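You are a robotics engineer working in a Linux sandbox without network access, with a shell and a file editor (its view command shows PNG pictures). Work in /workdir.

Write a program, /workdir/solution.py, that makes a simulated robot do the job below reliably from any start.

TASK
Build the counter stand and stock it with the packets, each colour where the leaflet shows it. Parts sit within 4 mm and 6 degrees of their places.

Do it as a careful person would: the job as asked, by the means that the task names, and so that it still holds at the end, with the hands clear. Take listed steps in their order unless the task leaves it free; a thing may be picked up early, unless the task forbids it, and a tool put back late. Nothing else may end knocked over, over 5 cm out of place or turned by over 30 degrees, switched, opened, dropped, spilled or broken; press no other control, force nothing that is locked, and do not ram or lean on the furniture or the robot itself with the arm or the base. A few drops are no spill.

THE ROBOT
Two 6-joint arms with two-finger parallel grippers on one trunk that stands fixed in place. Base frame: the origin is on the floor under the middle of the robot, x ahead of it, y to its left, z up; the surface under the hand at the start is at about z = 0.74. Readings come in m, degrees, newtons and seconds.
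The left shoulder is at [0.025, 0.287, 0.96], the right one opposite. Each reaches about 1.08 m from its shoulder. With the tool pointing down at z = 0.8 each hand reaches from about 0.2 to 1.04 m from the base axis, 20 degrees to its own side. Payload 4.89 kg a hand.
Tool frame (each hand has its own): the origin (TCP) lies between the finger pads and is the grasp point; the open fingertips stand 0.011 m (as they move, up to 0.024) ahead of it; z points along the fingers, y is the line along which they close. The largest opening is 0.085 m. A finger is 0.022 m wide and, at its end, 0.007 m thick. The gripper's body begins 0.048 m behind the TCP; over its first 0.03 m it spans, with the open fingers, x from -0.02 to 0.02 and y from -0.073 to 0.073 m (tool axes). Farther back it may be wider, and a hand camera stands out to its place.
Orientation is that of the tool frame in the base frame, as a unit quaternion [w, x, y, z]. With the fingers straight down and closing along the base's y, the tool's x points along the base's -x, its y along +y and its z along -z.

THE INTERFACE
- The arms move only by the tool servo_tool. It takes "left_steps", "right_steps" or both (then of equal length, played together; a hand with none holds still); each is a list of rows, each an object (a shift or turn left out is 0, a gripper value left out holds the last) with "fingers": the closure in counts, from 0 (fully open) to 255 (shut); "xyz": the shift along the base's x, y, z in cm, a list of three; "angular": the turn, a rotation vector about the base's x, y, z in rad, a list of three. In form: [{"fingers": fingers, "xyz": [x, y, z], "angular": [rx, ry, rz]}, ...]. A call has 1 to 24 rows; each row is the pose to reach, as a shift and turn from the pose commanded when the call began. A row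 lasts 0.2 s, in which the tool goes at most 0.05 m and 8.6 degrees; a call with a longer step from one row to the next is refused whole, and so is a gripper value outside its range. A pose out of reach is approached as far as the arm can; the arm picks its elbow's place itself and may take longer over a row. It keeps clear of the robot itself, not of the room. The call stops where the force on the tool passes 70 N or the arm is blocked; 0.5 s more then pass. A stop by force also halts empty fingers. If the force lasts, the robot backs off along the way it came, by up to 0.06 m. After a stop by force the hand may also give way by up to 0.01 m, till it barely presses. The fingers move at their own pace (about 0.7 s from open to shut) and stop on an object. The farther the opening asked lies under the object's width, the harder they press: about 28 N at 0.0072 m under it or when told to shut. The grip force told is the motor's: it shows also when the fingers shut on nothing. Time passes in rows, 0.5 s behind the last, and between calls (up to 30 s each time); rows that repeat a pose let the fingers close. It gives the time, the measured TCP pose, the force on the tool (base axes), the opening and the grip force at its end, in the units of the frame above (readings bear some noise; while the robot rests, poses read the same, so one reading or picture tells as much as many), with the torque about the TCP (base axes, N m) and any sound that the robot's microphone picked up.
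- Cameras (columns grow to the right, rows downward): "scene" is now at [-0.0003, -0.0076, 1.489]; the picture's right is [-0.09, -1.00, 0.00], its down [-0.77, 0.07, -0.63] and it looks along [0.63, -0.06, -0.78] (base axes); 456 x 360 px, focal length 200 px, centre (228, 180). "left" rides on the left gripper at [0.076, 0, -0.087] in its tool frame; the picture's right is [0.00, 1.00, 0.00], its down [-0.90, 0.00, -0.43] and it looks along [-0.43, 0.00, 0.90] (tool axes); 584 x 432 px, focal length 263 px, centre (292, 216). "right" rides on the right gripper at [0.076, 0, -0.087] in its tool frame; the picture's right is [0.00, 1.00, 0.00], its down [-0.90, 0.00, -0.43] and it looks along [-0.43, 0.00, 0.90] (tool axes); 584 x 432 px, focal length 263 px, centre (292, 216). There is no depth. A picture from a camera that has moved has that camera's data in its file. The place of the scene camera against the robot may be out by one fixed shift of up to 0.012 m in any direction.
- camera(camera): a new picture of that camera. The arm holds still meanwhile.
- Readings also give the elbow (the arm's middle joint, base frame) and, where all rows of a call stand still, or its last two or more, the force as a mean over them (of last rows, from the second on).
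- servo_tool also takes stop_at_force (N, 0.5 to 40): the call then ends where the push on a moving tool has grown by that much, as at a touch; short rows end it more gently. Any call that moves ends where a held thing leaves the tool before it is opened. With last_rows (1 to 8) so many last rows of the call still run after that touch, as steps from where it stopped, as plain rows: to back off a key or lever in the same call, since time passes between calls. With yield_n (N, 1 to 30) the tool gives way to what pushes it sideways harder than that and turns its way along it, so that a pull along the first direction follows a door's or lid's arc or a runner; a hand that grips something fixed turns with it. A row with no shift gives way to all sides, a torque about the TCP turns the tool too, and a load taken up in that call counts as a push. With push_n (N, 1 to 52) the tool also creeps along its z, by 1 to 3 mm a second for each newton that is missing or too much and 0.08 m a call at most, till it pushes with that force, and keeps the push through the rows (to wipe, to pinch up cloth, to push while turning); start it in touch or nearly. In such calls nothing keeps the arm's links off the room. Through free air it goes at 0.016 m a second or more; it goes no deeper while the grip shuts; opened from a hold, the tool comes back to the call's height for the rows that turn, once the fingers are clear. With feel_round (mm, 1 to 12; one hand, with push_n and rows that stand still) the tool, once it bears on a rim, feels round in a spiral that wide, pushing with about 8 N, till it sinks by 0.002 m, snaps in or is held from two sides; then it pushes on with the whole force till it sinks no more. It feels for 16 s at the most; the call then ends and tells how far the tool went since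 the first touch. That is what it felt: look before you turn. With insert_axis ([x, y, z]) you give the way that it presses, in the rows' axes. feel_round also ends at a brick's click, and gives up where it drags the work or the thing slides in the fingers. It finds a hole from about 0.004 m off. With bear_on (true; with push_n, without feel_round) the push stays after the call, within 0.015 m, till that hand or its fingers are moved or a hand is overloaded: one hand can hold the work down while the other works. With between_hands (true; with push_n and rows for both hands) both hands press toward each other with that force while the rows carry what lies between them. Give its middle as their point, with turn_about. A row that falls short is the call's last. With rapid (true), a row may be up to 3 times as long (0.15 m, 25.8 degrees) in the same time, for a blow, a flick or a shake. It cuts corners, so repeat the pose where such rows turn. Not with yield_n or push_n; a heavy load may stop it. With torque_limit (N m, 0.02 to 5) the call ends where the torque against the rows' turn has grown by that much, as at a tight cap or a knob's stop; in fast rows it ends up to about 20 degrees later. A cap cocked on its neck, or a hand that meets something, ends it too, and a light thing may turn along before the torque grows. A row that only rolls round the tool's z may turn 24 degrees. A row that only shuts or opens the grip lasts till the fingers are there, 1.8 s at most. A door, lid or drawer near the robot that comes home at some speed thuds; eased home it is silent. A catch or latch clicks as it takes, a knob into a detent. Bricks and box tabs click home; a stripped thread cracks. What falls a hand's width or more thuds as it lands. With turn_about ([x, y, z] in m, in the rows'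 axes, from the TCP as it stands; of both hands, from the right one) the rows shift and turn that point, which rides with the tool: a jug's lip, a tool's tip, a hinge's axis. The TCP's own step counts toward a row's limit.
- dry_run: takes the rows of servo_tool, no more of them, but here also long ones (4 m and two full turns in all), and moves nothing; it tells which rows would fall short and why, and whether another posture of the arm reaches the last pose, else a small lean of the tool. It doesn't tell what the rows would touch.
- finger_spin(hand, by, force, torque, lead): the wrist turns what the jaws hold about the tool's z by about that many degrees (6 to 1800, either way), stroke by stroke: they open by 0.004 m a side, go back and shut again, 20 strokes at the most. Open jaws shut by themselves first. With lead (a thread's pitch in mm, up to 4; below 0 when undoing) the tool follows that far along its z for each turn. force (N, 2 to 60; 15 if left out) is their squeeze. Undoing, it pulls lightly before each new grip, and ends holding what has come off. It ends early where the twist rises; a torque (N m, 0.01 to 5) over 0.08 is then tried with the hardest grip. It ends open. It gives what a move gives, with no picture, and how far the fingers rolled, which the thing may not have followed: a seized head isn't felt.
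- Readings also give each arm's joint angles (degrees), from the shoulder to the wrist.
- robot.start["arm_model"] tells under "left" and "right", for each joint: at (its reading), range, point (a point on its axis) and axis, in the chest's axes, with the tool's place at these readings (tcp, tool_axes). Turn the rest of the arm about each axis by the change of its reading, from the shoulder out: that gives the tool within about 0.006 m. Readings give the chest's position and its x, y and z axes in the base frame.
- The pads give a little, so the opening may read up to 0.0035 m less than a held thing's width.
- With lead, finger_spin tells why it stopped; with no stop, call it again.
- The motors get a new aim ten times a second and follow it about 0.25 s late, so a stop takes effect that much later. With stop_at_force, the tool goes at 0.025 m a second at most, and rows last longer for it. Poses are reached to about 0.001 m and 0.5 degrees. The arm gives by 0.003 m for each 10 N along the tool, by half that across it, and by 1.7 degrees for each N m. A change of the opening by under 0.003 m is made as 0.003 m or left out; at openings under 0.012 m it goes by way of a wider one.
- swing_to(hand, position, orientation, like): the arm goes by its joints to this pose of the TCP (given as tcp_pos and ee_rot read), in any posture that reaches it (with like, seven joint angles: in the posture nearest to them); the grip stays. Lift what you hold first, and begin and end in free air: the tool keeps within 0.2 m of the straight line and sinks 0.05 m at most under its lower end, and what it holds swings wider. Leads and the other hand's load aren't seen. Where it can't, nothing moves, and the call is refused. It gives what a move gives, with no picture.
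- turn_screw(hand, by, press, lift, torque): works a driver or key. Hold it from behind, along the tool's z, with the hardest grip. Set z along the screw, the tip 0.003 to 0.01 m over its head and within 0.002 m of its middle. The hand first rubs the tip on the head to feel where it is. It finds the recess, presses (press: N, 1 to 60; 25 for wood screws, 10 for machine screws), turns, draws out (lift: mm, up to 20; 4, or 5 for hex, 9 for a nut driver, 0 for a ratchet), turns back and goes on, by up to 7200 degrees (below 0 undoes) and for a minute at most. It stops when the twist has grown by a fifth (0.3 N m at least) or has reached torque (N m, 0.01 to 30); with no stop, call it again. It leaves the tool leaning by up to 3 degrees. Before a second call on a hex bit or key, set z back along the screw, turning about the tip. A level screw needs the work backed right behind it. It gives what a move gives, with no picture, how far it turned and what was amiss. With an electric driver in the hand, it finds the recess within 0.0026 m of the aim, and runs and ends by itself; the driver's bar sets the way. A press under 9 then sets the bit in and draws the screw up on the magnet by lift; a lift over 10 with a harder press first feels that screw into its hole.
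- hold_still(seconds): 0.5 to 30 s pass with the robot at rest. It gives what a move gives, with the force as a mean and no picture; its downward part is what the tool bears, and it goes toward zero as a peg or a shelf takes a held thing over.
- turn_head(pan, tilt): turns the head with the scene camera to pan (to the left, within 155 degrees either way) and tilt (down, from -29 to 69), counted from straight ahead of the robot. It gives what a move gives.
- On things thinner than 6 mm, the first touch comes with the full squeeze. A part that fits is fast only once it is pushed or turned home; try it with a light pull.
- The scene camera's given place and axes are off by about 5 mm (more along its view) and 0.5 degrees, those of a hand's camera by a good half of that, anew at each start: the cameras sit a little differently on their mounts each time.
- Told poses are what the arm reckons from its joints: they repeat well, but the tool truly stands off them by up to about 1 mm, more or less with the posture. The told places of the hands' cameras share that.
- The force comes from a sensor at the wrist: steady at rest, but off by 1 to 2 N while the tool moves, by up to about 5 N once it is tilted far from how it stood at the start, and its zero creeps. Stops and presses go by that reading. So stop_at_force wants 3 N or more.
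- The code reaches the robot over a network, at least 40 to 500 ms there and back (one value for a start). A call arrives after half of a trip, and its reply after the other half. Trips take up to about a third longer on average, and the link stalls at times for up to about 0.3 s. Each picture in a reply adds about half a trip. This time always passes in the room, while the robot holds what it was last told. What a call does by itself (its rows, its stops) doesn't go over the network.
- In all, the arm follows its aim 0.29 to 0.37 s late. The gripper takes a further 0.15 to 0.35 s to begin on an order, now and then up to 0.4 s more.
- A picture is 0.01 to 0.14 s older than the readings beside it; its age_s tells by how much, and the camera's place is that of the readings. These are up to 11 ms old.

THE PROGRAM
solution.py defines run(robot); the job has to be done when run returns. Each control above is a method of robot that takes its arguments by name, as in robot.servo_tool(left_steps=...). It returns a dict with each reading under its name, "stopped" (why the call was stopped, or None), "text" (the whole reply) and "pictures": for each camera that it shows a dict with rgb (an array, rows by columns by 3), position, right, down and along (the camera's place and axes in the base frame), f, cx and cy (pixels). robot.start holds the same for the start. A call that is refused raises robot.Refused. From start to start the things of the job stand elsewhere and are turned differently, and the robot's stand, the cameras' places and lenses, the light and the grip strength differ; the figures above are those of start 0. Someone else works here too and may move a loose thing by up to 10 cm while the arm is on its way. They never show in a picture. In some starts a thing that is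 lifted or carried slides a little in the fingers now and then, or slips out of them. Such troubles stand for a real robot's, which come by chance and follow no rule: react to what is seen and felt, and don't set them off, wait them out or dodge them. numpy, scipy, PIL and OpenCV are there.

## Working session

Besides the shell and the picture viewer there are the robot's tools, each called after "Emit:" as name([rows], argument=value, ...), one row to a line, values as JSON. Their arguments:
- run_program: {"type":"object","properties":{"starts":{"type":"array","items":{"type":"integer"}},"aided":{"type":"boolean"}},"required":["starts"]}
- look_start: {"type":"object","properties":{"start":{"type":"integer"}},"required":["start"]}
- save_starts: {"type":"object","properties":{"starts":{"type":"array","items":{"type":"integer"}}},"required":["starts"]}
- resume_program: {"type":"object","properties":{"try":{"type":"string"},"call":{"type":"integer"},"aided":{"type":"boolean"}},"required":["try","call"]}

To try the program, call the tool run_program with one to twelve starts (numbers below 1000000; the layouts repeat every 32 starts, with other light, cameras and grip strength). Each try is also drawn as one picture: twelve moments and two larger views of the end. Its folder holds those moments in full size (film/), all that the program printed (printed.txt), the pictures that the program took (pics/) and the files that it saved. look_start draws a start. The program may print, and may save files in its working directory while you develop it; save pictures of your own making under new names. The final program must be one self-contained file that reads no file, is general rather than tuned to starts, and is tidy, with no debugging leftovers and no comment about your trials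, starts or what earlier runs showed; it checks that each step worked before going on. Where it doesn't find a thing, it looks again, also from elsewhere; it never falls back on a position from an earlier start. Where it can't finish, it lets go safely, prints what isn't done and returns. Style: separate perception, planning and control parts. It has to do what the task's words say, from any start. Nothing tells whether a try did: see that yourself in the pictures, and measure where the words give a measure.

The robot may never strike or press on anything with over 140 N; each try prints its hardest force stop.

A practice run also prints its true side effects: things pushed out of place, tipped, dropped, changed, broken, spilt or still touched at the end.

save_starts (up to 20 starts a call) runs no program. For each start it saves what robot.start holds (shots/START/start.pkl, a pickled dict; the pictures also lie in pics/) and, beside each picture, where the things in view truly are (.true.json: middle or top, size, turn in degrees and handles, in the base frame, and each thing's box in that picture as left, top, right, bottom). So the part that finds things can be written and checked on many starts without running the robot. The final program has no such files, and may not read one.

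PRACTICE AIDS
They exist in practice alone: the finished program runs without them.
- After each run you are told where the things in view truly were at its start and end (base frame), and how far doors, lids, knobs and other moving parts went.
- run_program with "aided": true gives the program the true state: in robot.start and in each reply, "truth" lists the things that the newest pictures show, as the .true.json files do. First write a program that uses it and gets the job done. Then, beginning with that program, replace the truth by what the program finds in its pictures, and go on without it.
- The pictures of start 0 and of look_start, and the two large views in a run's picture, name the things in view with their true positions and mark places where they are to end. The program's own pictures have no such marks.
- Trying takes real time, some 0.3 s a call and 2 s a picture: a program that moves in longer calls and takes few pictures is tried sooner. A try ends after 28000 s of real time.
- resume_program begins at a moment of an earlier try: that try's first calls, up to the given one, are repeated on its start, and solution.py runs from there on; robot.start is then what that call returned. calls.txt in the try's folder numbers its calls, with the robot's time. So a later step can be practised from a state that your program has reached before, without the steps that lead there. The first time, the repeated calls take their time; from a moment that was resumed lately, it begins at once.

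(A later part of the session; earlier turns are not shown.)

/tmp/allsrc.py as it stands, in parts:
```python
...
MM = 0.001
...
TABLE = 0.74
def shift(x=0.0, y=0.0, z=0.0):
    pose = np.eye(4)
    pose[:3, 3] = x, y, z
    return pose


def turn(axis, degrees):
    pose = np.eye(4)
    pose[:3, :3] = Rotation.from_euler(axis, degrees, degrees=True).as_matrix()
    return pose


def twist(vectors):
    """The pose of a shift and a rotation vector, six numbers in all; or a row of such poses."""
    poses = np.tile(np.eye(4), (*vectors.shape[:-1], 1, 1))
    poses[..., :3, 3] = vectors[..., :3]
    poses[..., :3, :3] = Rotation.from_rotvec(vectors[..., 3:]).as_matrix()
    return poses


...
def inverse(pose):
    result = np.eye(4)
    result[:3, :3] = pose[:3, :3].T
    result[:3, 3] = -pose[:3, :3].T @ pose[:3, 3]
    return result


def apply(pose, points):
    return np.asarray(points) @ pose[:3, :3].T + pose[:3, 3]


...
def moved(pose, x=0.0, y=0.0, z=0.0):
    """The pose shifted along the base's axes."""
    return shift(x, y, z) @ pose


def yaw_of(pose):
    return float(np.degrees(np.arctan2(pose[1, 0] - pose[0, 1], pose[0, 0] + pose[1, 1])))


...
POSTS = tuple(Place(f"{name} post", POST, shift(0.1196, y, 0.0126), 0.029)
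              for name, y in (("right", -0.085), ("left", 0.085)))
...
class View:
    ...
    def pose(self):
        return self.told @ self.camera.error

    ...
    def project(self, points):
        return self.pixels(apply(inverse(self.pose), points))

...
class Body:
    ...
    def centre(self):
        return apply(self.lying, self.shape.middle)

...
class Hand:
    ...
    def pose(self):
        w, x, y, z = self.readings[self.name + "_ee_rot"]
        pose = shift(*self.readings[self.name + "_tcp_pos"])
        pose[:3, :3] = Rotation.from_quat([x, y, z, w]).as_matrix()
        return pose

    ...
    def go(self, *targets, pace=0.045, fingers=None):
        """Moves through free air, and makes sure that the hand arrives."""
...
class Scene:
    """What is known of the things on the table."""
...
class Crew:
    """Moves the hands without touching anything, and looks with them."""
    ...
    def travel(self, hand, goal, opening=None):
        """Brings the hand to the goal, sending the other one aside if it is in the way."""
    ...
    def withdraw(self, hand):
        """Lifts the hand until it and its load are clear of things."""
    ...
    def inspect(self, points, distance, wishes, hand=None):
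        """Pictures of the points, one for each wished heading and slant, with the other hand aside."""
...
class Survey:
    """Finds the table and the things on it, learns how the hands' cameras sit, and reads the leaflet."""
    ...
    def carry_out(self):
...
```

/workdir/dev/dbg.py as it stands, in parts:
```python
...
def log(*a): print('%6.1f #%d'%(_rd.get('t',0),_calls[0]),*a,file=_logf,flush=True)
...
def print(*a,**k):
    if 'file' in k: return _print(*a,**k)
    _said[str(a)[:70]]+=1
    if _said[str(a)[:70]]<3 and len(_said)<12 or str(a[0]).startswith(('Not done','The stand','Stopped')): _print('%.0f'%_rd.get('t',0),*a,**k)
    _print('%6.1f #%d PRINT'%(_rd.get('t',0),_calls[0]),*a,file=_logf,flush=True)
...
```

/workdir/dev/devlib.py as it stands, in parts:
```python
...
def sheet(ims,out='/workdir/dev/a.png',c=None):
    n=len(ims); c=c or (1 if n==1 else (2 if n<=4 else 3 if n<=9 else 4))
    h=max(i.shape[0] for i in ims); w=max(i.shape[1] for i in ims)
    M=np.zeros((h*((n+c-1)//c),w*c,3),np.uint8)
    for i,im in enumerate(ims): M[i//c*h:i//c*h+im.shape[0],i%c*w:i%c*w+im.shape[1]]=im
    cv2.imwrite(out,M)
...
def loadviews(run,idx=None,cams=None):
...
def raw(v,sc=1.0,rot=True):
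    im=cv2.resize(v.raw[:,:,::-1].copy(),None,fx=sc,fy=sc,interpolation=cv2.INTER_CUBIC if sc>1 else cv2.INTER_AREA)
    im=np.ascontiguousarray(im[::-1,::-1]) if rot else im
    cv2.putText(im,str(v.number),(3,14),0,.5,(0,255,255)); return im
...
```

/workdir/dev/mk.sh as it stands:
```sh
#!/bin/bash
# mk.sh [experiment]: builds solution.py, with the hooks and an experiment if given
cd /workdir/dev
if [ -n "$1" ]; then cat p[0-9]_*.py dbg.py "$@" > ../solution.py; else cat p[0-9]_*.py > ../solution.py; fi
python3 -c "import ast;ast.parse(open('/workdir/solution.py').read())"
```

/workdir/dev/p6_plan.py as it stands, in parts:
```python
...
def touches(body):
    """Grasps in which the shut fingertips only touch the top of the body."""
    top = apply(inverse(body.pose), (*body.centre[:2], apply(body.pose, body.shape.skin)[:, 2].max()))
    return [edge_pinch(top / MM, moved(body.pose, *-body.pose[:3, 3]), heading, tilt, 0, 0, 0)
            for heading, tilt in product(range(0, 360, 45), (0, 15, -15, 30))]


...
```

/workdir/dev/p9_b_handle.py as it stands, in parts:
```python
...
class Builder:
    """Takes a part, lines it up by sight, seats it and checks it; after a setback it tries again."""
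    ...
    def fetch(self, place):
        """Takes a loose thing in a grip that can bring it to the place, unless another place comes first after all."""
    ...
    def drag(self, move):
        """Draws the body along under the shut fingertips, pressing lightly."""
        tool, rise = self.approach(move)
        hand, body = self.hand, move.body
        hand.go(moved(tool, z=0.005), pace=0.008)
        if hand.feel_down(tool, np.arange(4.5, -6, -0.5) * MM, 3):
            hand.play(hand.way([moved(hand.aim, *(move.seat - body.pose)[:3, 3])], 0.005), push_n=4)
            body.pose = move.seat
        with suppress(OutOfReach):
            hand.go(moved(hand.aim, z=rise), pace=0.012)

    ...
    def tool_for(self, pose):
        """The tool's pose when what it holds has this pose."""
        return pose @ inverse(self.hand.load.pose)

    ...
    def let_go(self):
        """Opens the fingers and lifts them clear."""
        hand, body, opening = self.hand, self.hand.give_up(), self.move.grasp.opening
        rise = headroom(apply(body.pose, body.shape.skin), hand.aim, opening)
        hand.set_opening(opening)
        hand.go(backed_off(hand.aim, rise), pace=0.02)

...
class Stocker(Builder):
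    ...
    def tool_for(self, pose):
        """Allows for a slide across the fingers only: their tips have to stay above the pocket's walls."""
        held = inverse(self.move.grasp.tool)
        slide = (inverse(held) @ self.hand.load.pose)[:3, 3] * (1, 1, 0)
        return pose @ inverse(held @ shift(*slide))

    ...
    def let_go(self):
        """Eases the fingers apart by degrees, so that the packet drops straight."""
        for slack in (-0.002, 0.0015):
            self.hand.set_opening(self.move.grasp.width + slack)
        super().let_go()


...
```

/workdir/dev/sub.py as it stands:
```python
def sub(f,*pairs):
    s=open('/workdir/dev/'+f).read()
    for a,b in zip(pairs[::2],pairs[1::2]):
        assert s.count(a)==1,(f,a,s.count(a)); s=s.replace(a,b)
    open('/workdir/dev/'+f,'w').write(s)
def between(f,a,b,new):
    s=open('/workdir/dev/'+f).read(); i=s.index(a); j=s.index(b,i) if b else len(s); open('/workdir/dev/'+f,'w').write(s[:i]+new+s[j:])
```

Emit:
run_program(starts=[108,106,107,110,111,112], aided=true)

```text
start 108: the program ran to its end; ended at 1068 s after 622 calls; force stops 0; side effects: none; picture: runs/027_start108/film.png
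truly, at the start (base frame, m): stand base middle [0.758, -0.059, 0.761], turned -92.0 degrees; stepped side middle [0.733, 0.392, 0.791], turned -91.0 degrees; pocket shelf middle [0.791, 0.267, 0.751], turned -1.0 degrees; sign post middle [0.883, 0.39, 0.81], turned -91.0 degrees; stepped side middle [0.732, 0.352, 0.791], turned -91.0 degrees; pocket shelf middle [0.789, 0.164, 0.751], turned -1.0 degrees; sign post middle [0.882, 0.35, 0.81], turned -91.0 degrees; header sign middle [0.905, -0.365, 0.774], turned -90.0 degrees; shop packet middle [0.5, -0.436, 0.749], turned -156.0 degrees; shop packet middle [0.829, -0.28, 0.753], turned -90.0 degrees; shop packet middle [0.665, -0.365, 0.753], turned -85.0 degrees; shop packet middle [0.747, -0.45, 0.753], turned -95.0 degrees; shop packet middle [0.665, -0.28, 0.753], turned -90.0 degrees; shop packet middle [0.747, -0.365, 0.753], turned -85.0 degrees; shop packet middle [0.747, -0.28, 0.753], turned -90.0 degrees; shop packet middle [0.829, -0.365, 0.753], turned -85.0 degrees
truly, at the end (base frame, m): stand base middle [0.758, -0.059, 0.761], turned -92.0 degrees; stepped side middle [0.785, 0.057, 0.79], turned -92.0 degrees; pocket shelf middle [0.484, -0.035, 0.747], turned -90.0 degrees; sign post middle [0.883, 0.39, 0.81], turned -91.0 degrees; stepped side middle [0.778, -0.176, 0.79], turned -92.0 degrees; pocket shelf middle [0.486, 0.245, 0.747], turned 90.0 degrees; sign post middle [0.836, -0.143, 0.76], turned -140.0 degrees; header sign middle [0.905, -0.365, 0.774], turned -90.0 degrees; shop packet middle [0.5, -0.436, 0.749], turned -156.0 degrees; shop packet middle [0.829, -0.28, 0.753], turned -90.0 degrees; shop packet middle [0.665, -0.365, 0.753], turned -85.0 degrees; shop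 packet middle [0.747, -0.45, 0.753], turned -95.0 degrees; shop packet middle [0.665, -0.28, 0.753], turned -90.0 degrees; shop packet middle [0.747, -0.365, 0.753], turned -85.0 degrees; shop packet middle [0.829, -0.45, 0.753], turned -95.0 degrees; shop packet middle [0.747, -0.28, 0.753], turned -90.0 degrees
281 right post: the post slipped out of the left hand
567 right post: the post was not found
612 lower shelf: the post was not found
659 lower shelf: the post was not found
1068 Not done: lower shelf, upper shelf, right post, left post, header, packets

start 106: the program ran to its end; ended at 688 s after 354 calls; force stops 0; side effects: none; picture: runs/027_start106/film.png
truly, at the start (base frame, m): stand base middle [0.605, -0.065, 0.761], turned -90.0 degrees; stepped side middle [0.588, 0.391, 0.791], turned -90.0 degrees; pocket shelf middle [0.649, 0.268, 0.751], turned 0.0 degrees; sign post middle [0.738, 0.392, 0.81], turned -90.0 degrees; stepped side middle [0.589, 0.351, 0.791], turned -90.0 degrees; pocket shelf middle [0.649, 0.165, 0.751], turned 0.0 degrees; sign post middle [0.739, 0.352, 0.81], turned -90.0 degrees; header sign middle [0.755, -0.365, 0.774], turned -90.0 degrees; shop packet middle [0.414, -0.424, 0.749], turned -34.0 degrees; shop packet middle [0.677, -0.266, 0.753], turned 176.0 degrees; shop packet middle [0.515, -0.365, 0.753], turned -85.0 degrees; shop packet middle [0.597, -0.449, 0.753], turned -95.0 degrees; shop packet middle [0.403, -0.313, 0.749], turned 119.0 degrees; shop packet middle [0.597, -0.364, 0.753], turned -85.0 degrees; shop packet middle [0.679, -0.449, 0.753], turned -95.0 degrees; shop packet middle [0.597, -0.279, 0.753], turned -90.0 degrees
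truly, at the end (base frame, m): stand base middle [0.605, -0.065, 0.761], turned -90.0 degrees; stepped side middle [0.628, 0.052, 0.79], turned -90.0 degrees; pocket shelf middle [0.667, -0.065, 0.831], turned -90.0 degrees; sign post middle [0.725, 0.021, 0.82], turned -112.0 degrees; stepped side middle [0.628, -0.182, 0.79], turned -90.0 degrees; pocket shelf middle [0.588, -0.065, 0.796], turned 90.0 degrees; sign post middle [0.725, -0.15, 0.82], turned 165.0 degrees; header sign middle [0.726, -0.065, 0.899], turned -90.0 degrees; shop packet middle [0.414, -0.424, 0.749], turned -34.0 degrees; shop packet middle [0.677, -0.266, 0.753], turned 176.0 degrees; shop packet middle [0.515, -0.365, 0.753], turned -85.0 degrees; shop packet middle [0.597, -0.449, 0.753], turned -95.0 degrees; shop packet middle [0.403, -0.313, 0.749], turned 119.0 degrees; shop packet middle [0.597, -0.364, 0.753], turned -85.0 degrees; shop packet middle [0.679, -0.449, 0.753], turned -95.0 degrees; shop packet middle [0.597, -0.279, 0.753], turned -90.0 degrees
315 right post: the post slipped out of the left hand
524 left post: the post slipped out of the left hand
687 Stopped: enough.
687 Not done: packets

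start 107: the program ran to its end; ended at 1814 s after 775 calls; force stops 0; side effects: none; picture: runs/027_start107/film.png
truly, at the start (base frame, m): stand base middle [0.655, -0.215, 0.761], turned -90.0 degrees; stepped side middle [0.621, 0.226, 0.791], turned -91.0 degrees; pocket shelf middle [0.66, 0.116, 0.751], turned 173.0 degrees; sign post middle [0.77, 0.222, 0.81], turned -91.0 degrees; stepped side middle [0.62, 0.186, 0.791], turned -91.0 degrees; pocket shelf middle [0.675, -0.002, 0.751], turned -1.0 degrees; sign post middle [0.769, 0.182, 0.81], turned -91.0 degrees; header sign middle [0.805, -0.515, 0.774], turned -90.0 degrees; shop packet middle [0.55, -0.418, 0.753], turned 96.0 degrees; shop packet middle [0.729, -0.429, 0.753], turned -90.0 degrees; shop packet middle [0.555, -0.604, 0.753], turned -137.0 degrees; shop packet middle [0.647, -0.599, 0.753], turned -95.0 degrees; shop packet middle [0.423, -0.497, 0.749], turned -169.0 degrees; shop packet middle [0.647, -0.514, 0.753], turned -85.0 degrees; shop packet middle [0.729, -0.599, 0.753], turned -95.0 degrees; shop packet middle [0.647, -0.429, 0.753], turned -90.0 degrees
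truly, at the end (base frame, m): stand base middle [0.655, -0.215, 0.761], turned -90.0 degrees; stepped side middle [0.677, -0.098, 0.79], turned -90.0 degrees; pocket shelf middle [0.717, -0.214, 0.831], turned 90.0 degrees; sign post middle [0.775, -0.299, 0.82], turned -123.0 degrees; stepped side middle [0.678, -0.331, 0.79], turned -90.0 degrees; pocket shelf middle [0.639, -0.214, 0.796], turned -90.0 degrees; sign post middle [0.841, -0.373, 0.748], turned -2.0 degrees; header sign middle [0.805, -0.515, 0.774], turned -90.0 degrees; shop packet middle [0.55, -0.418, 0.753], turned 96.0 degrees; shop packet middle [0.729, -0.429, 0.753], turned -90.0 degrees; shop packet middle [0.555, -0.604, 0.753], turned -137.0 degrees; shop packet middle [0.647, -0.599, 0.753], turned -95.0 degrees; shop packet middle [0.423, -0.497, 0.749], turned -169.0 degrees; shop packet middle [0.647, -0.514, 0.753], turned -85.0 degrees; shop packet middle [0.729, -0.599, 0.753], turned -95.0 degrees; shop packet middle [0.647, -0.429, 0.753], turned -90.0 degrees
356 right post: the post slipped out of the right hand
532 right post: no grip brings the post to its place
648 right post: no grip brings the post to its place
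860 left post: no grip brings the post to its place
976 left post: no grip brings the post to its place
1778 left post: the fingers can't get at the post
1814 Not done: left post, header, packets

start 110: the program ran to its end; ended at 1242 s after 590 calls; force stops 0; side effects: none; picture: runs/027_start110/film.png
truly, at the start (base frame, m): stand base middle [0.655, -0.115, 0.761], turned -90.0 degrees; stepped side middle [0.61, 0.337, 0.791], turned -90.0 degrees; pocket shelf middle [0.67, 0.213, 0.751], turned 0.0 degrees; sign post middle [0.76, 0.337, 0.81], turned -90.0 degrees; stepped side middle [0.61, 0.297, 0.791], turned -90.0 degrees; pocket shelf middle [0.67, 0.11, 0.751], turned 0.0 degrees; sign post middle [0.76, 0.297, 0.81], turned -90.0 degrees; header sign middle [0.805, -0.415, 0.774], turned -90.0 degrees; shop packet middle [0.462, -0.422, 0.749], turned 116.0 degrees; shop packet middle [0.729, -0.33, 0.753], turned -90.0 degrees; shop packet middle [0.565, -0.415, 0.753], turned -85.0 degrees; shop packet middle [0.647, -0.5, 0.753], turned -95.0 degrees; shop packet middle [0.565, -0.33, 0.753], turned -90.0 degrees; shop packet middle [0.647, -0.415, 0.753], turned -85.0 degrees; shop packet middle [0.729, -0.5, 0.753], turned -95.0 degrees; shop packet middle [0.647, -0.33, 0.753], turned -90.0 degrees
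truly, at the end (base frame, m): stand base middle [0.656, -0.116, 0.761], turned -90.0 degrees; stepped side middle [0.679, 0.001, 0.79], turned -90.0 degrees; pocket shelf middle [0.64, -0.116, 0.796], turned -90.0 degrees; sign post middle [0.776, -0.03, 0.82], turned 161.0 degrees; stepped side middle [0.679, -0.232, 0.79], turned -90.0 degrees; pocket shelf middle [0.718, -0.115, 0.831], turned 90.0 degrees; sign post middle [0.776, -0.201, 0.82], turned 76.0 degrees; header sign middle [0.777, -0.115, 0.899], turned -90.0 degrees; shop packet middle [0.462, -0.422, 0.749], turned 116.0 degrees; shop packet middle [0.729, -0.33, 0.753], turned -90.0 degrees; shop packet middle [0.565, -0.415, 0.753], turned -85.0 degrees; shop packet middle [0.647, -0.5, 0.753], turned -95.0 degrees; shop packet middle [0.565, -0.33, 0.753], turned -90.0 degrees; shop packet middle [0.647, -0.415, 0.753], turned -85.0 degrees; shop packet middle [0.729, -0.501, 0.753], turned -95.0 degrees; shop packet middle [0.647, -0.33, 0.753], turned -90.0 degrees
325 right post: the post slipped out of the left hand
1008 left post: the post slipped out of the left hand
1241 Stopped: enough.
1241 Not done: packets

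start 111: the program ran to its end; ended at 1613 s after 855 calls; force stops 0; side effects: none; picture: runs/027_start111/film.png
truly, at the start (base frame, m): stand base middle [0.663, -0.027, 0.761], turned -90.0 degrees; stepped side middle [0.618, 0.423, 0.791], turned -89.0 degrees; pocket shelf middle [0.679, 0.3, 0.751], turned 1.0 degrees; sign post middle [0.768, 0.425, 0.81], turned -89.0 degrees; stepped side middle [0.618, 0.383, 0.791], turned -89.0 degrees; pocket shelf middle [0.68, 0.197, 0.751], turned 1.0 degrees; sign post middle [0.768, 0.385, 0.81], turned -89.0 degrees; header sign middle [0.805, -0.315, 0.774], turned -90.0 degrees; shop packet middle [0.479, -0.445, 0.751], turned -40.0 degrees; shop packet middle [0.715, -0.22, 0.753], turned 1.0 degrees; shop packet middle [0.382, -0.316, 0.749], turned 132.0 degrees; shop packet middle [0.647, -0.4, 0.753], turned -95.0 degrees; shop packet middle [0.468, -0.22, 0.749], turned -4.0 degrees; shop packet middle [0.647, -0.315, 0.753], turned -85.0 degrees; shop packet middle [0.729, -0.4, 0.753], turned -95.0 degrees; shop packet middle [0.621, -0.229, 0.753], turned -1.0 degrees
truly, at the end (base frame, m): stand base middle [0.663, -0.027, 0.761], turned -90.0 degrees; stepped side middle [0.686, 0.09, 0.79], turned -90.0 degrees; pocket shelf middle [0.379, -0.025, 0.747], turned -90.0 degrees; sign post middle [0.768, 0.425, 0.81], turned -89.0 degrees; stepped side middle [0.687, -0.144, 0.79], turned -90.0 degrees; pocket shelf middle [0.379, 0.255, 0.747], turned 90.0 degrees; sign post middle [0.767, 0.107, 0.772], turned 25.0 degrees; header sign middle [0.805, -0.315, 0.774], turned -90.0 degrees; shop packet middle [0.479, -0.445, 0.751], turned -40.0 degrees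; shop packet middle [0.715, -0.22, 0.753], turned 1.0 degrees; shop packet middle [0.382, -0.316, 0.749], turned 132.0 degrees; shop packet middle [0.647, -0.4, 0.753], turned -95.0 degrees; shop packet middle [0.468, -0.22, 0.749], turned -4.0 degrees; shop packet middle [0.647, -0.315, 0.753], turned -85.0 degrees; shop packet middle [0.729, -0.4, 0.753], turned -95.0 degrees; shop packet middle [0.621, -0.229, 0.753], turned -1.0 degrees
286 right post: the post slipped out of the left hand
752 right post: the post was not found
841 lower shelf: the post was not found
939 lower shelf: the post was not found
1613 Not done: lower shelf, upper shelf, right post, left post, header, packets

start 112: the program ran to its end; ended at 1622 s after 803 calls; force stops 0; side effects: none; picture: runs/027_start112/film.png
truly, at the start (base frame, m): stand base middle [0.605, -0.154, 0.761], turned -90.0 degrees; stepped side middle [0.568, 0.288, 0.791], turned -90.0 degrees; pocket shelf middle [0.627, 0.164, 0.751], turned 0.0 degrees; sign post middle [0.718, 0.287, 0.81], turned -90.0 degrees; stepped side middle [0.568, 0.248, 0.791], turned -90.0 degrees; pocket shelf middle [0.626, 0.061, 0.751], turned 0.0 degrees; sign post middle [0.718, 0.247, 0.81], turned -90.0 degrees; header sign middle [0.755, -0.465, 0.774], turned -90.0 degrees; shop packet middle [0.429, -0.459, 0.75], turned -72.0 degrees; shop packet middle [0.679, -0.379, 0.753], turned -90.0 degrees; shop packet middle [0.321, -0.54, 0.749], turned -136.0 degrees; shop packet middle [0.597, -0.549, 0.753], turned -95.0 degrees; shop packet middle [0.515, -0.411, 0.753], turned 101.0 degrees; shop packet middle [0.597, -0.464, 0.753], turned -85.0 degrees; shop packet middle [0.679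, -0.549, 0.753], turned -95.0 degrees; shop packet middle [0.597, -0.379, 0.753], turned -90.0 degrees
truly, at the end (base frame, m): stand base middle [0.605, -0.154, 0.761], turned -90.0 degrees; stepped side middle [0.627, -0.037, 0.79], turned -90.0 degrees; pocket shelf middle [0.667, -0.153, 0.831], turned -90.0 degrees; sign post middle [0.725, -0.238, 0.82], turned -89.0 degrees; stepped side middle [0.629, -0.271, 0.79], turned -89.0 degrees; pocket shelf middle [0.589, -0.154, 0.796], turned -90.0 degrees; sign post middle [0.72, -0.354, 0.756], turned -6.0 degrees; header sign middle [0.755, -0.465, 0.774], turned -90.0 degrees; shop packet middle [0.429, -0.459, 0.75], turned -72.0 degrees; shop packet middle [0.68, -0.38, 0.753], turned -90.0 degrees; shop packet middle [0.321, -0.54, 0.749], turned -136.0 degrees; shop packet middle [0.597, -0.549, 0.753], turned -95.0 degrees; shop packet middle [0.515, -0.411, 0.753], turned 101.0 degrees; shop packet middle [0.597, -0.464, 0.753], turned -85.0 degrees; shop packet middle [0.679, -0.549, 0.753], turned -95.0 degrees; shop packet middle [0.597, -0.379, 0.753], turned -90.0 degrees
157 left side: the side slipped out of the left hand
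163 While recovering: the left hand stopped in row 4 (left hand): the held thing left the tool; the commanded pose is now the measured one
342 right post: the post slipped out of the right hand
491 right post: no grip brings the post to its place
587 right post: no grip brings the post to its place
766 left post: no grip brings the post to its place
863 left post: no grip brings the post to its place
1622 Not done: left post, header, packets
```

```bash
cd /workdir/dev; for s in 108 111 107 112; do echo == $s; grep -n "DROP\|PRINT\|SEEK\|find post\|UNCOVER\|RELAY\|DRAG\|TAKE" ../runs/027_start$s/log.txt | sed 's/np.float64//g; s/guesses.*//' | cut -c1-170 | awk '/DROP/{f=1} f' | head -22; done
```

```text
== 108
368: 274.5 #151 DROP post
372: 280.6 #151 PRINT right post: the post slipped out of the left hand
377: 281.7 #152 SEEK post
390: 300.8 #162    find post [55, 56, 57, 58] 0.3s [] 
412: 327.7 #182    find post [55, 56, 57, 58, 59, 60, 61, 62, 63, 64, 65, 66, 67, 68] 0.5s [] 
434: 352.7 #192 SEEK post
444: 366.1 #200    find post [73, 74, 75, 76] 0.2s [] 
466: 392.2 #220    find post [73, 74, 75, 76, 77, 78, 79, 80, 81, 82, 83, 84, 85, 86] 0.7s [] 
467: 392.2 #220 UNCOVER
468: 392.2 #220 RELAY shelf upper shelf
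469: 392.2 #220 TAKE 
517: 435.0 #240 SEEK post
530: 455.5 #250    find post [93, 94, 95, 96] 0.3s [] 
552: 481.9 #270    find post [93, 94, 95, 96, 97, 98, 99, 100, 101, 102, 103, 104, 105, 106] 0.5s [] 
553: 481.9 #270 UNCOVER
554: 481.9 #270 RELAY shelf lower shelf
555: 481.9 #270 TAKE 
605: 527.0 #291 SEEK post
615: 539.9 #299    find post [113, 114, 115, 116] 0.3s [] 
637: 567.0 #319    find post [113, 114, 115, 116, 117, 118, 119, 120, 121, 122, 123, 124, 125, 126] 0.5s [] 
638: 567.0 #319 UNCOVER
641: 567.0 #319 PRINT right post: the post was not found
== 111
370: 281.2 #153 DROP post
374: 285.9 #153 PRINT right post: the post slipped out of the left hand
379: 289.0 #154 SEEK post
389: 304.3 #162    find post [55, 56, 57, 58] 0.2s [('(550.4 323.0 866.5 yaw 37.7 lean 56.4)', (0.62))] 
419: 344.9 #188    find post [55, 56, 57, 58, 62, 63, 64, 65, 66, 67, 68, 69, 70, 71] 0.6s [('(541.6 562.2 852.7 yaw 85.5 lean 37.4)', (0.63)), ('(535.2 566.0 843.7 yaw 3
465: 405.3 #216 SEEK post
477: 425.7 #225    find post [85, 86, 87, 88] 0.2s [] 
499: 456.5 #245    find post [85, 86, 87, 88, 89, 90, 91, 92, 93, 94, 95, 96, 97, 98] 0.6s [('(547.3 569.0 841.6 yaw 20.6 lean 37.5)', (0.56)), ('(562.7 561.9 840.4 yaw 1
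516: 482.4 #257 UNCOVER
517: 482.4 #257 RELAY shelf upper shelf
518: 482.4 #257 TAKE 
568: 526.0 #278 SEEK post
582: 551.4 #289    find post [111, 112, 113, 114] 0.2s [] 
604: 581.6 #309    find post [111, 112, 113, 114, 115, 116, 117, 118, 119, 120, 121, 122, 123, 124] 0.5s [('(540.9 563.5 848.9 yaw 53.5 lean 37.1)', (0.66)), ('(502.6 516
629: 617.3 #327 UNCOVER
630: 617.3 #327 RELAY shelf lower shelf
631: 617.3 #327 TAKE 
681: 659.8 #348 SEEK post
695: 684.2 #359    find post [140, 141, 142, 143] 0.2s [] 
717: 714.4 #379    find post [140, 141, 142, 143, 144, 145, 146, 147, 148, 149, 150, 151, 152, 153] 0.6s [('(543.2 565.3 845.4 yaw 90.1 lean 37.5)', (0.65)), ('(565.0 572
742: 751.5 #397 UNCOVER
745: 751.5 #397 PRINT right post: the post was not found
== 107
377: 349.9 #157 DROP post
381: 356.5 #157 PRINT right post: the post slipped out of the right hand
386: 357.8 #158 SEEK post
396: 374.2 #166    find post [55, 56, 57, 58] 0.6s [('(833.6 -291.9 736.0 yaw -174.5 lean 76.3)', (0.8)), ('(834.6 -308.5 737.4 yaw -23.3 lean 77.7)', (0.8)), ('(827.7 -3
447: 426.4 #189 RELAY post right post
448: 426.4 #189 DRAG 
471: 456.1 #201 RELAY post right post
472: 456.1 #201 DRAG 
495: 486.8 #213 RELAY post right post
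496: 486.8 #213 DRAG 
519: 516.7 #225 RELAY post right post
520: 516.7 #225 DRAG 
531: 532.5 #231 PRINT right post: no grip brings the post to its place
553: 545.1 #238 RELAY post right post
554: 545.1 #238 DRAG 
577: 574.0 #250 RELAY post right post
578: 574.0 #250 DRAG 
601: 604.3 #262 RELAY post right post
602: 604.3 #262 DRAG 
625: 632.2 #274 RELAY post right post
626: 632.2 #274 DRAG 
637: 647.9 #280 PRINT right post: no grip brings the post to its place
== 112
391: 335.5 #162 DROP post
395: 341.7 #162 PRINT right post: the post slipped out of the right hand
400: 342.9 #163 SEEK post
410: 357.7 #171    find post [57, 58, 59, 60] 0.7s [('(724.1 -418.3 738.9 yaw 27.8 lean 78.8)', (0.92)), ('(719.9 -290.3 762.4 yaw -18.9 lean 81.9)', (0.92)), ('(719.5 -3
460: 401.5 #193 RELAY post right post
461: 401.5 #193 DRAG 
484: 425.9 #205 RELAY post right post
485: 425.9 #205 DRAG 
508: 450.6 #217 RELAY post right post
509: 450.6 #217 DRAG 
532: 475.2 #229 RELAY post right post
533: 475.2 #229 DRAG 
544: 490.9 #235 PRINT right post: no grip brings the post to its place
567: 504.8 #243 RELAY post right post
568: 504.8 #243 DRAG 
591: 526.8 #255 RELAY post right post
592: 526.8 #255 DRAG 
615: 548.7 #267 RELAY post right post
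616: 548.7 #267 DRAG 
639: 573.1 #279 RELAY post right post
640: 573.1 #279 DRAG 
651: 587.2 #285 PRINT right post: no grip brings the post to its place
```

```bash
cd /workdir/dev; cat > t.py <<'E'
exec(open('/workdir/dev/devlib.py').read())
ims=[]
for run,idx in (('027:108',[113,115,116]),('027:111',[140,142,143]),('027:107',[55,57,58]),('027:112',[57,59,60])):
    V,_=loadviews(run,idx)
    for i in idx:
        v=V[i]; im=raw(v,0.85,rot=False)
        for t in v.truth:
            if 'post' in t['name'] and t['tilt']>20:
                c=(v.project(np.array(t['centre']))*.85).astype(int); cv2.circle(im,tuple(c.tolist()),40,(0,255,255),1); print(run,t) if i==idx[0] else 0
        ims.append(np.ascontiguousarray(im[::-1,::-1]))
sheet(ims,c=3)
E
python3 t.py
```

```text
027:108 {'name': 'sign post', 'centre': [0.836, -0.143, 0.76], 'size': [0.012, 0.012, 0.133], 'yaw': -140.0, 'tilt': 90, 'foot_top_z': [0.753, 0.767]}
027:111 {'name': 'sign post', 'centre': [0.767, 0.107, 0.772], 'size': [0.012, 0.012, 0.133], 'yaw': 25.0, 'tilt': 70, 'foot_top_z': [0.741, 0.803]}
027:107 {'name': 'sign post', 'centre': [0.838, -0.373, 0.757], 'size': [0.012, 0.012, 0.133], 'yaw': 3.0, 'tilt': 80, 'foot_top_z': [0.738, 0.775]}
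027:112 {'name': 'sign post', 'centre': [0.72, -0.354, 0.756], 'size': [0.012, 0.012, 0.133], 'yaw': -6.0, 'tilt': 97, 'foot_top_z': [0.739, 0.773]}
```

View /workdir/dev/a.png

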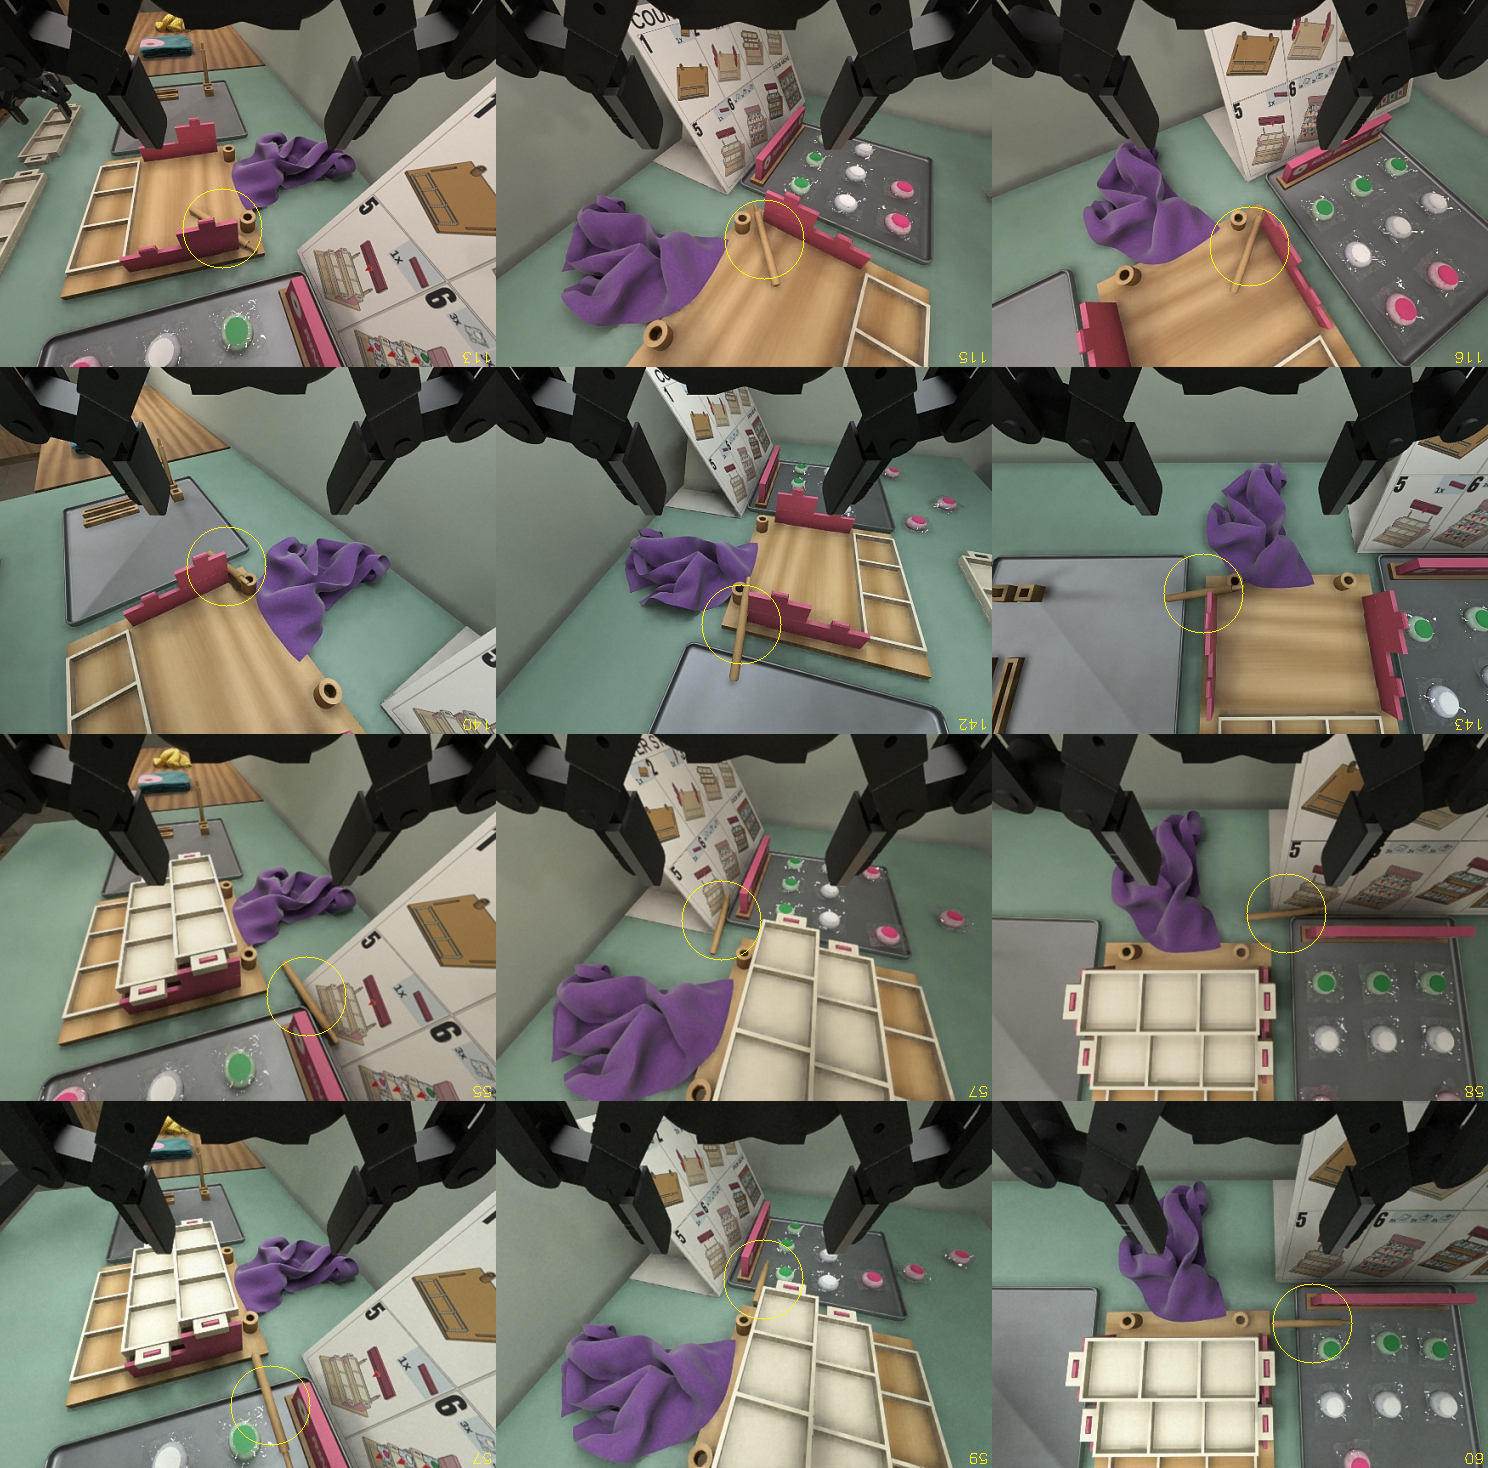

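```bash
cd /workdir/dev; cat > t_slip.py <<'E'
import re,glob
n={}
for d in sorted(glob.glob('/workdir/runs/0[12]*/log.txt')):
    L=open(d).read().split('\n'); t0=None
    for i,l in enumerate(L):
        if re.search(r'#\d+ TAKE',l): it=i
        if 'PRINT' in l and 'slipped' in l and not any('DROP' in x for x in L[i-8:i]):
            mv=[x for x in L[it:i] if re.match(r'\s*\S+ #\d+\s+[LR] \d+ f',x)]
            k=next((j for j,x in enumerate(mv) if ' f 255' in x or ' f 99' in x),0)
            p=[re.search(r'\((\S+ \S+ \S+) yaw',x)[1] for x in (mv[k],mv[-1])]
            print(d.split('/')[3],l.split('PRINT')[1][:50],'| moves after grip',len(mv)-k-1,'t %.1f'%(float(mv[-1].split()[0])-float(mv[k].split()[0])),p,re.search(r'row \d+',mv[-1]) and re.search(r'row \d+',mv[-1])[0],mv[-1].split()[3])
E
python3 t_slip.py; sed -n 455,472p ../runs/027_start112/log.txt | cut -c1-200;  sed -n 444,459p ../runs/027_start107/log.txt | cut -c1-200
```

```text
014_start67  left side: the side slipped out of the left hand | moves after grip 2 t 4.9 ['738.1 428.6 811.0', '786.0 233.7 852.8'] row 6 11
014_start71  right side: the side slipped out of the left hand | moves after grip 3 t 10.9 ['635.3 352.8 809.9', '693.0 -182.0 841.2'] row 18 18
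014_start73  header: the header slipped out of the right hand | moves after grip 4 t 11.5 ['904.6 -512.5 790.8', '901.7 -457.4 955.7'] row 7 15
018_start81  white packet at the middle left: the white packet | moves after grip 1 t 1.3 ['705.3 -412.0 771.1', '705.0 -412.1 793.9'] row 4 6
020_start75  left post: the post slipped out of the left hand | moves after grip 2 t 4.5 ['768.9 222.1 841.7', '771.7 -26.4 903.8'] row 7 11
020_start82  lower shelf: the shelf slipped out of the left ha | moves after grip 2 t 3.6 ['706.6 59.6 772.9', '702.1 46.2 887.6'] row 5 19
020_start82  upper shelf: the shelf slipped out of the right h | moves after grip 1 t 1.5 ['657.8 160.1 772.7', '658.1 160.0 811.9'] row 6 6
020_start82  upper shelf: the shelf slipped out of the right h | moves after grip 1 t 1.5 ['657.7 159.7 772.9', '657.5 159.7 812.7'] row 6 6
020_start85  lower shelf: the shelf slipped out of the right h | moves after grip 1 t 1.7 ['673.4 115.5 774.6', '673.4 115.6 814.8'] row 6 6
021_start82  right side: the side slipped out of the right han | moves after grip 1 t 2.1 ['621.4 243.5 816.7', '621.5 243.8 856.4'] row 6 6
021_start85  right post: the post slipped out of the left hand | moves after grip 2 t 5.1 ['810.2 293.1 847.9', '786.8 14.1 903.7'] row 8 15
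021_start96  right side: the side slipped out of the right han | moves after grip 2 t 7.0 ['664.1 282.2 801.9', '716.9 -246.6 840.1'] row 16 16
021_start99  lower shelf: the shelf slipped out of the left ha | moves after grip 2 t 4.2 ['811.3 199.4 774.2', '809.9 195.5 888.9'] row 4 19
022_start102  right post: the post slipped out of the left hand | moves after grip 4 t 10.9 ['892.4 298.3 848.6', '771.9 278.9 936.1'] row 5 17
022_start102  right post: the post slipped out of the right han | moves after grip 1 t 1.8 ['795.4 168.5 770.7', '795.1 168.6 810.3'] row 6 6
025_start106  header: the header slipped out of the right hand | moves after grip 2 t 4.4 ['334.4 126.3 852.3', '394.5 97.4 992.0'] row 6 20
025_start107  lower shelf: the shelf slipped out of the right h | moves after grip 1 t 1.8 ['709.5 -3.6 774.2', '709.8 -3.8 814.7'] row 6 6
025_start107  header: the header slipped out of the right hand | moves after grip 2 t 5.5 ['805.1 -512.3 796.1', '798.1 -447.4 986.2'] row 8 16
025_start107  header: the header slipped out of the right hand | moves after grip 2 t 5.0 ['788.8 -514.3 797.7', '788.1 -512.0 986.7'] row 6 16
027_start112  left side: the side slipped out of the left hand | moves after grip 5 t 14.1 ['583.5 287.6 810.1', '643.3 -39.4 848.0'] None 10
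 401.5 #193        post  (722.6 -417.4 746.2 yaw 1.5 lean 81.7) by [ 0.61  1.11  0.87  0.22 -0.04  0.  ] seen 271 m 0.75
 401.5 #193    fit [68, 69, 70] 0.0s
 401.5 #193        post  (718.6 -287.8 765.8 yaw -178.5 lean 81.9) by [-0.02  0.03  0.04  0.03  0.01 -0.  ] seen 266 m 0.90
 401.5 #193    fit [68, 69, 70] 0.0s
 401.5 #193        post  (718.6 -287.9 765.8 yaw -178.5 lean 81.9) by [ 0.   -0.    0.02  0.   -0.    0.  ] seen 266 m 0.90
 401.5 #193 RELAY post right post
 401.5 #193 DRAG 
 406.0 #194   R 10 f 255  (720.1 -353.8 815.2 yaw -45.0 lean 0.2) d [-0.25 -0.62  0.04] F [0.1 0.3 0.4] w 0.0 g 33.0
 406.0 #195    view 71 right
 406.0 #195    fit [71] 0.0s
 406.0 #195        post  (718.5 -287.8 765.8 yaw -177.9 lean 81.9) by [-0.11 -0.01 -0.1   0.01  0.66 -0.  ] seen 71 m 0.86
 407.4 #196   R 2 f None  (721.4 -353.2 815.1 yaw -44.5 lean 0.2) d [ 0.48 -0.12 -0.06] F [-0.5 -0.2  0.5] w 0.0 g 33.0
 408.9 #197   R 4 f None  (721.5 -353.3 800.2 yaw -44.5 lean 0.2) d [ 0.57 -0.24  0.04] F [-0.1  0.8  0.1] w 0.0 g 32.7
 413.9 #198   R 21 f None {'stop_at_force': 3} (721.3 -353.0 789.5 yaw -44.5 lean 0.2) d [ 0.37  0.06 -0.16] F [-0.4  0.7 -0.5] M [-0.1, -0.06, 0.0] w 0.0 g 33.2
 415.5 #199   R 4 f None  (721.3 -353.1 809.7 yaw -44.5 lean 0.2) d [ 0.37 -0.04  0.04] F [-0.5  0.   0. ] w 0.0 g 33.3
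 415.5 #199 EXAMINE post
 419.5 #200   R 16 f 0  (680.4 -398.8 906.3 yaw 45.2 lean 20.9) d [ 0.07  0.62 -0.13] F [ 0.7 -0.9 -0.5] w 85.3 g 0.0
 419.5 #201    view 72 right
 426.4 #189        post  (834.1 -308.7 736.7 yaw 4.3 lean 77.0) by [ 0.15  0.02 -0.74  0.18 -0.15  0.  ] seen 251 m 0.78
 426.4 #189    fit [66, 67, 68] 0.0s
 426.4 #189        post  (833.8 -308.5 736.7 yaw 4.5 lean 77.0) by [-0.29 -0.   -0.24 -0.    0.33 -0.  ] seen 249 m 0.79
 426.4 #189 RELAY post right post
 426.4 #189 DRAG 
 434.2 #190   R 9 f 255  (838.9 -372.6 814.1 yaw -0.3 lean 0.3) d [-0.05 -0.01  0.1 ] F [-0.4  0.3  0.4] w 0.0 g 20.0
 434.2 #191    view 69 right
 434.2 #191    fit [69] 0.0s
 434.2 #191        post  (835.8 -309.0 736.8 yaw 4.0 lean 77.0) by [ 2.    0.    0.65  0.01 -0.71  0.  ] seen 77 m 0.92
 436.1 #192   R 2 f None  (840.0 -373.0 814.5 yaw -0.8 lean 0.4) d [-0.06  0.14  0.36] F [-0.5  0.5  0.1] w 0.0 g 20.1
 437.8 #193   R 4 f None  (840.1 -373.0 799.4 yaw -0.8 lean 0.4) d [0.04 0.14 0.26] F [-0.3  0.3  0.5] w 0.0 g 20.8
 442.9 #194   R 21 f None {'stop_at_force': 3} (839.9 -373.3 789.5 yaw -0.3 lean 0.4) d [-0.16 -0.16  0.86] F [-1.3  0.4  2.2] M [-0.05, -0.04, 0.01] w 0.0 g 22.2
 444.7 #195   R 4 f None  (839.7 -373.5 809.0 yaw -0.3 lean 0.4) d [-0.36 -0.36  0.36] F [-0.7  0.2 -0.1] w 0.0 g 19.9
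 444.7 #195 EXAMINE post
 447.5 #196   R 9 f 0  (839.0 -380.3 914.3 yaw 45.0 lean 0.9) d [ 0.24  0.25 -0.09] F [-0.7  0.4 -0.3] w 84.8 g 0.1
 447.5 #197    view 70 right
```

```bash
cd /workdir/dev; cat > t.py <<'E'
exec(open('/workdir/dev/sub.py').read())
sub('p6_plan.py','''    top = apply(inverse(body.pose), (*body.centre[:2], apply(body.pose, body.shape.skin)[:, 2].max()))
''','''    skin = apply(body.pose, body.shape.skin)
    near = np.linalg.norm((skin - body.centre)[:, :2], axis=1) < 0.016
    top = apply(inverse(body.pose), (*body.centre[:2], skin[near, 2].max()))
''')
sub('p9_b_handle.py','np.arange(4.5, -6, -0.5) * MM, 3)','np.arange(4.5, -12, -0.7) * MM, 3)')
E
python3 t.py; cat > e_onbase.py <<'E'

import random as _random
def run(robot):
    scene=Scene(); crew=Crew(robot,scene); survey=Survey(crew); B=Builder(crew,survey)
    r=_random.Random(str(robot.start['left_tcp_pos'])+str(robot.start['pictures']['scene']['rgb'].sum()))
    survey.carry_out(); B.places=POSTS
    for place in POSTS:
        try:
            B.fetch(place); h=B.hand; body=h.load
            crew.withdraw(h)
            p=scene.base.pose@shift(r.uniform(-.02,.08),r.uniform(-.06,.06),.022)@turn('z',yaw_of(B.seat))
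            crew.travel(h,B.tool_for(p))
            a=r.uniform(0,6.28); h.go(moved(h.aim,.004*np.cos(a),.004*np.sin(a))@twist(np.r_[0,0,0,.13*np.cos(a),.13*np.sin(a),0]))
            B.let_go(); body.lost=True; scene.loose.remove(body); B.places=POSTS[1:]
            log('DROP post')
            spot=np.r_[body.centre[:2],TABLE+.04]
            crew.inspect(spot[None],0.34,[(70,35),(0,35),(-70,35),(0,0)])
        except Setback as e: print(e)
E
./mk.sh e_onbase.py
```

```text
(no output)
```

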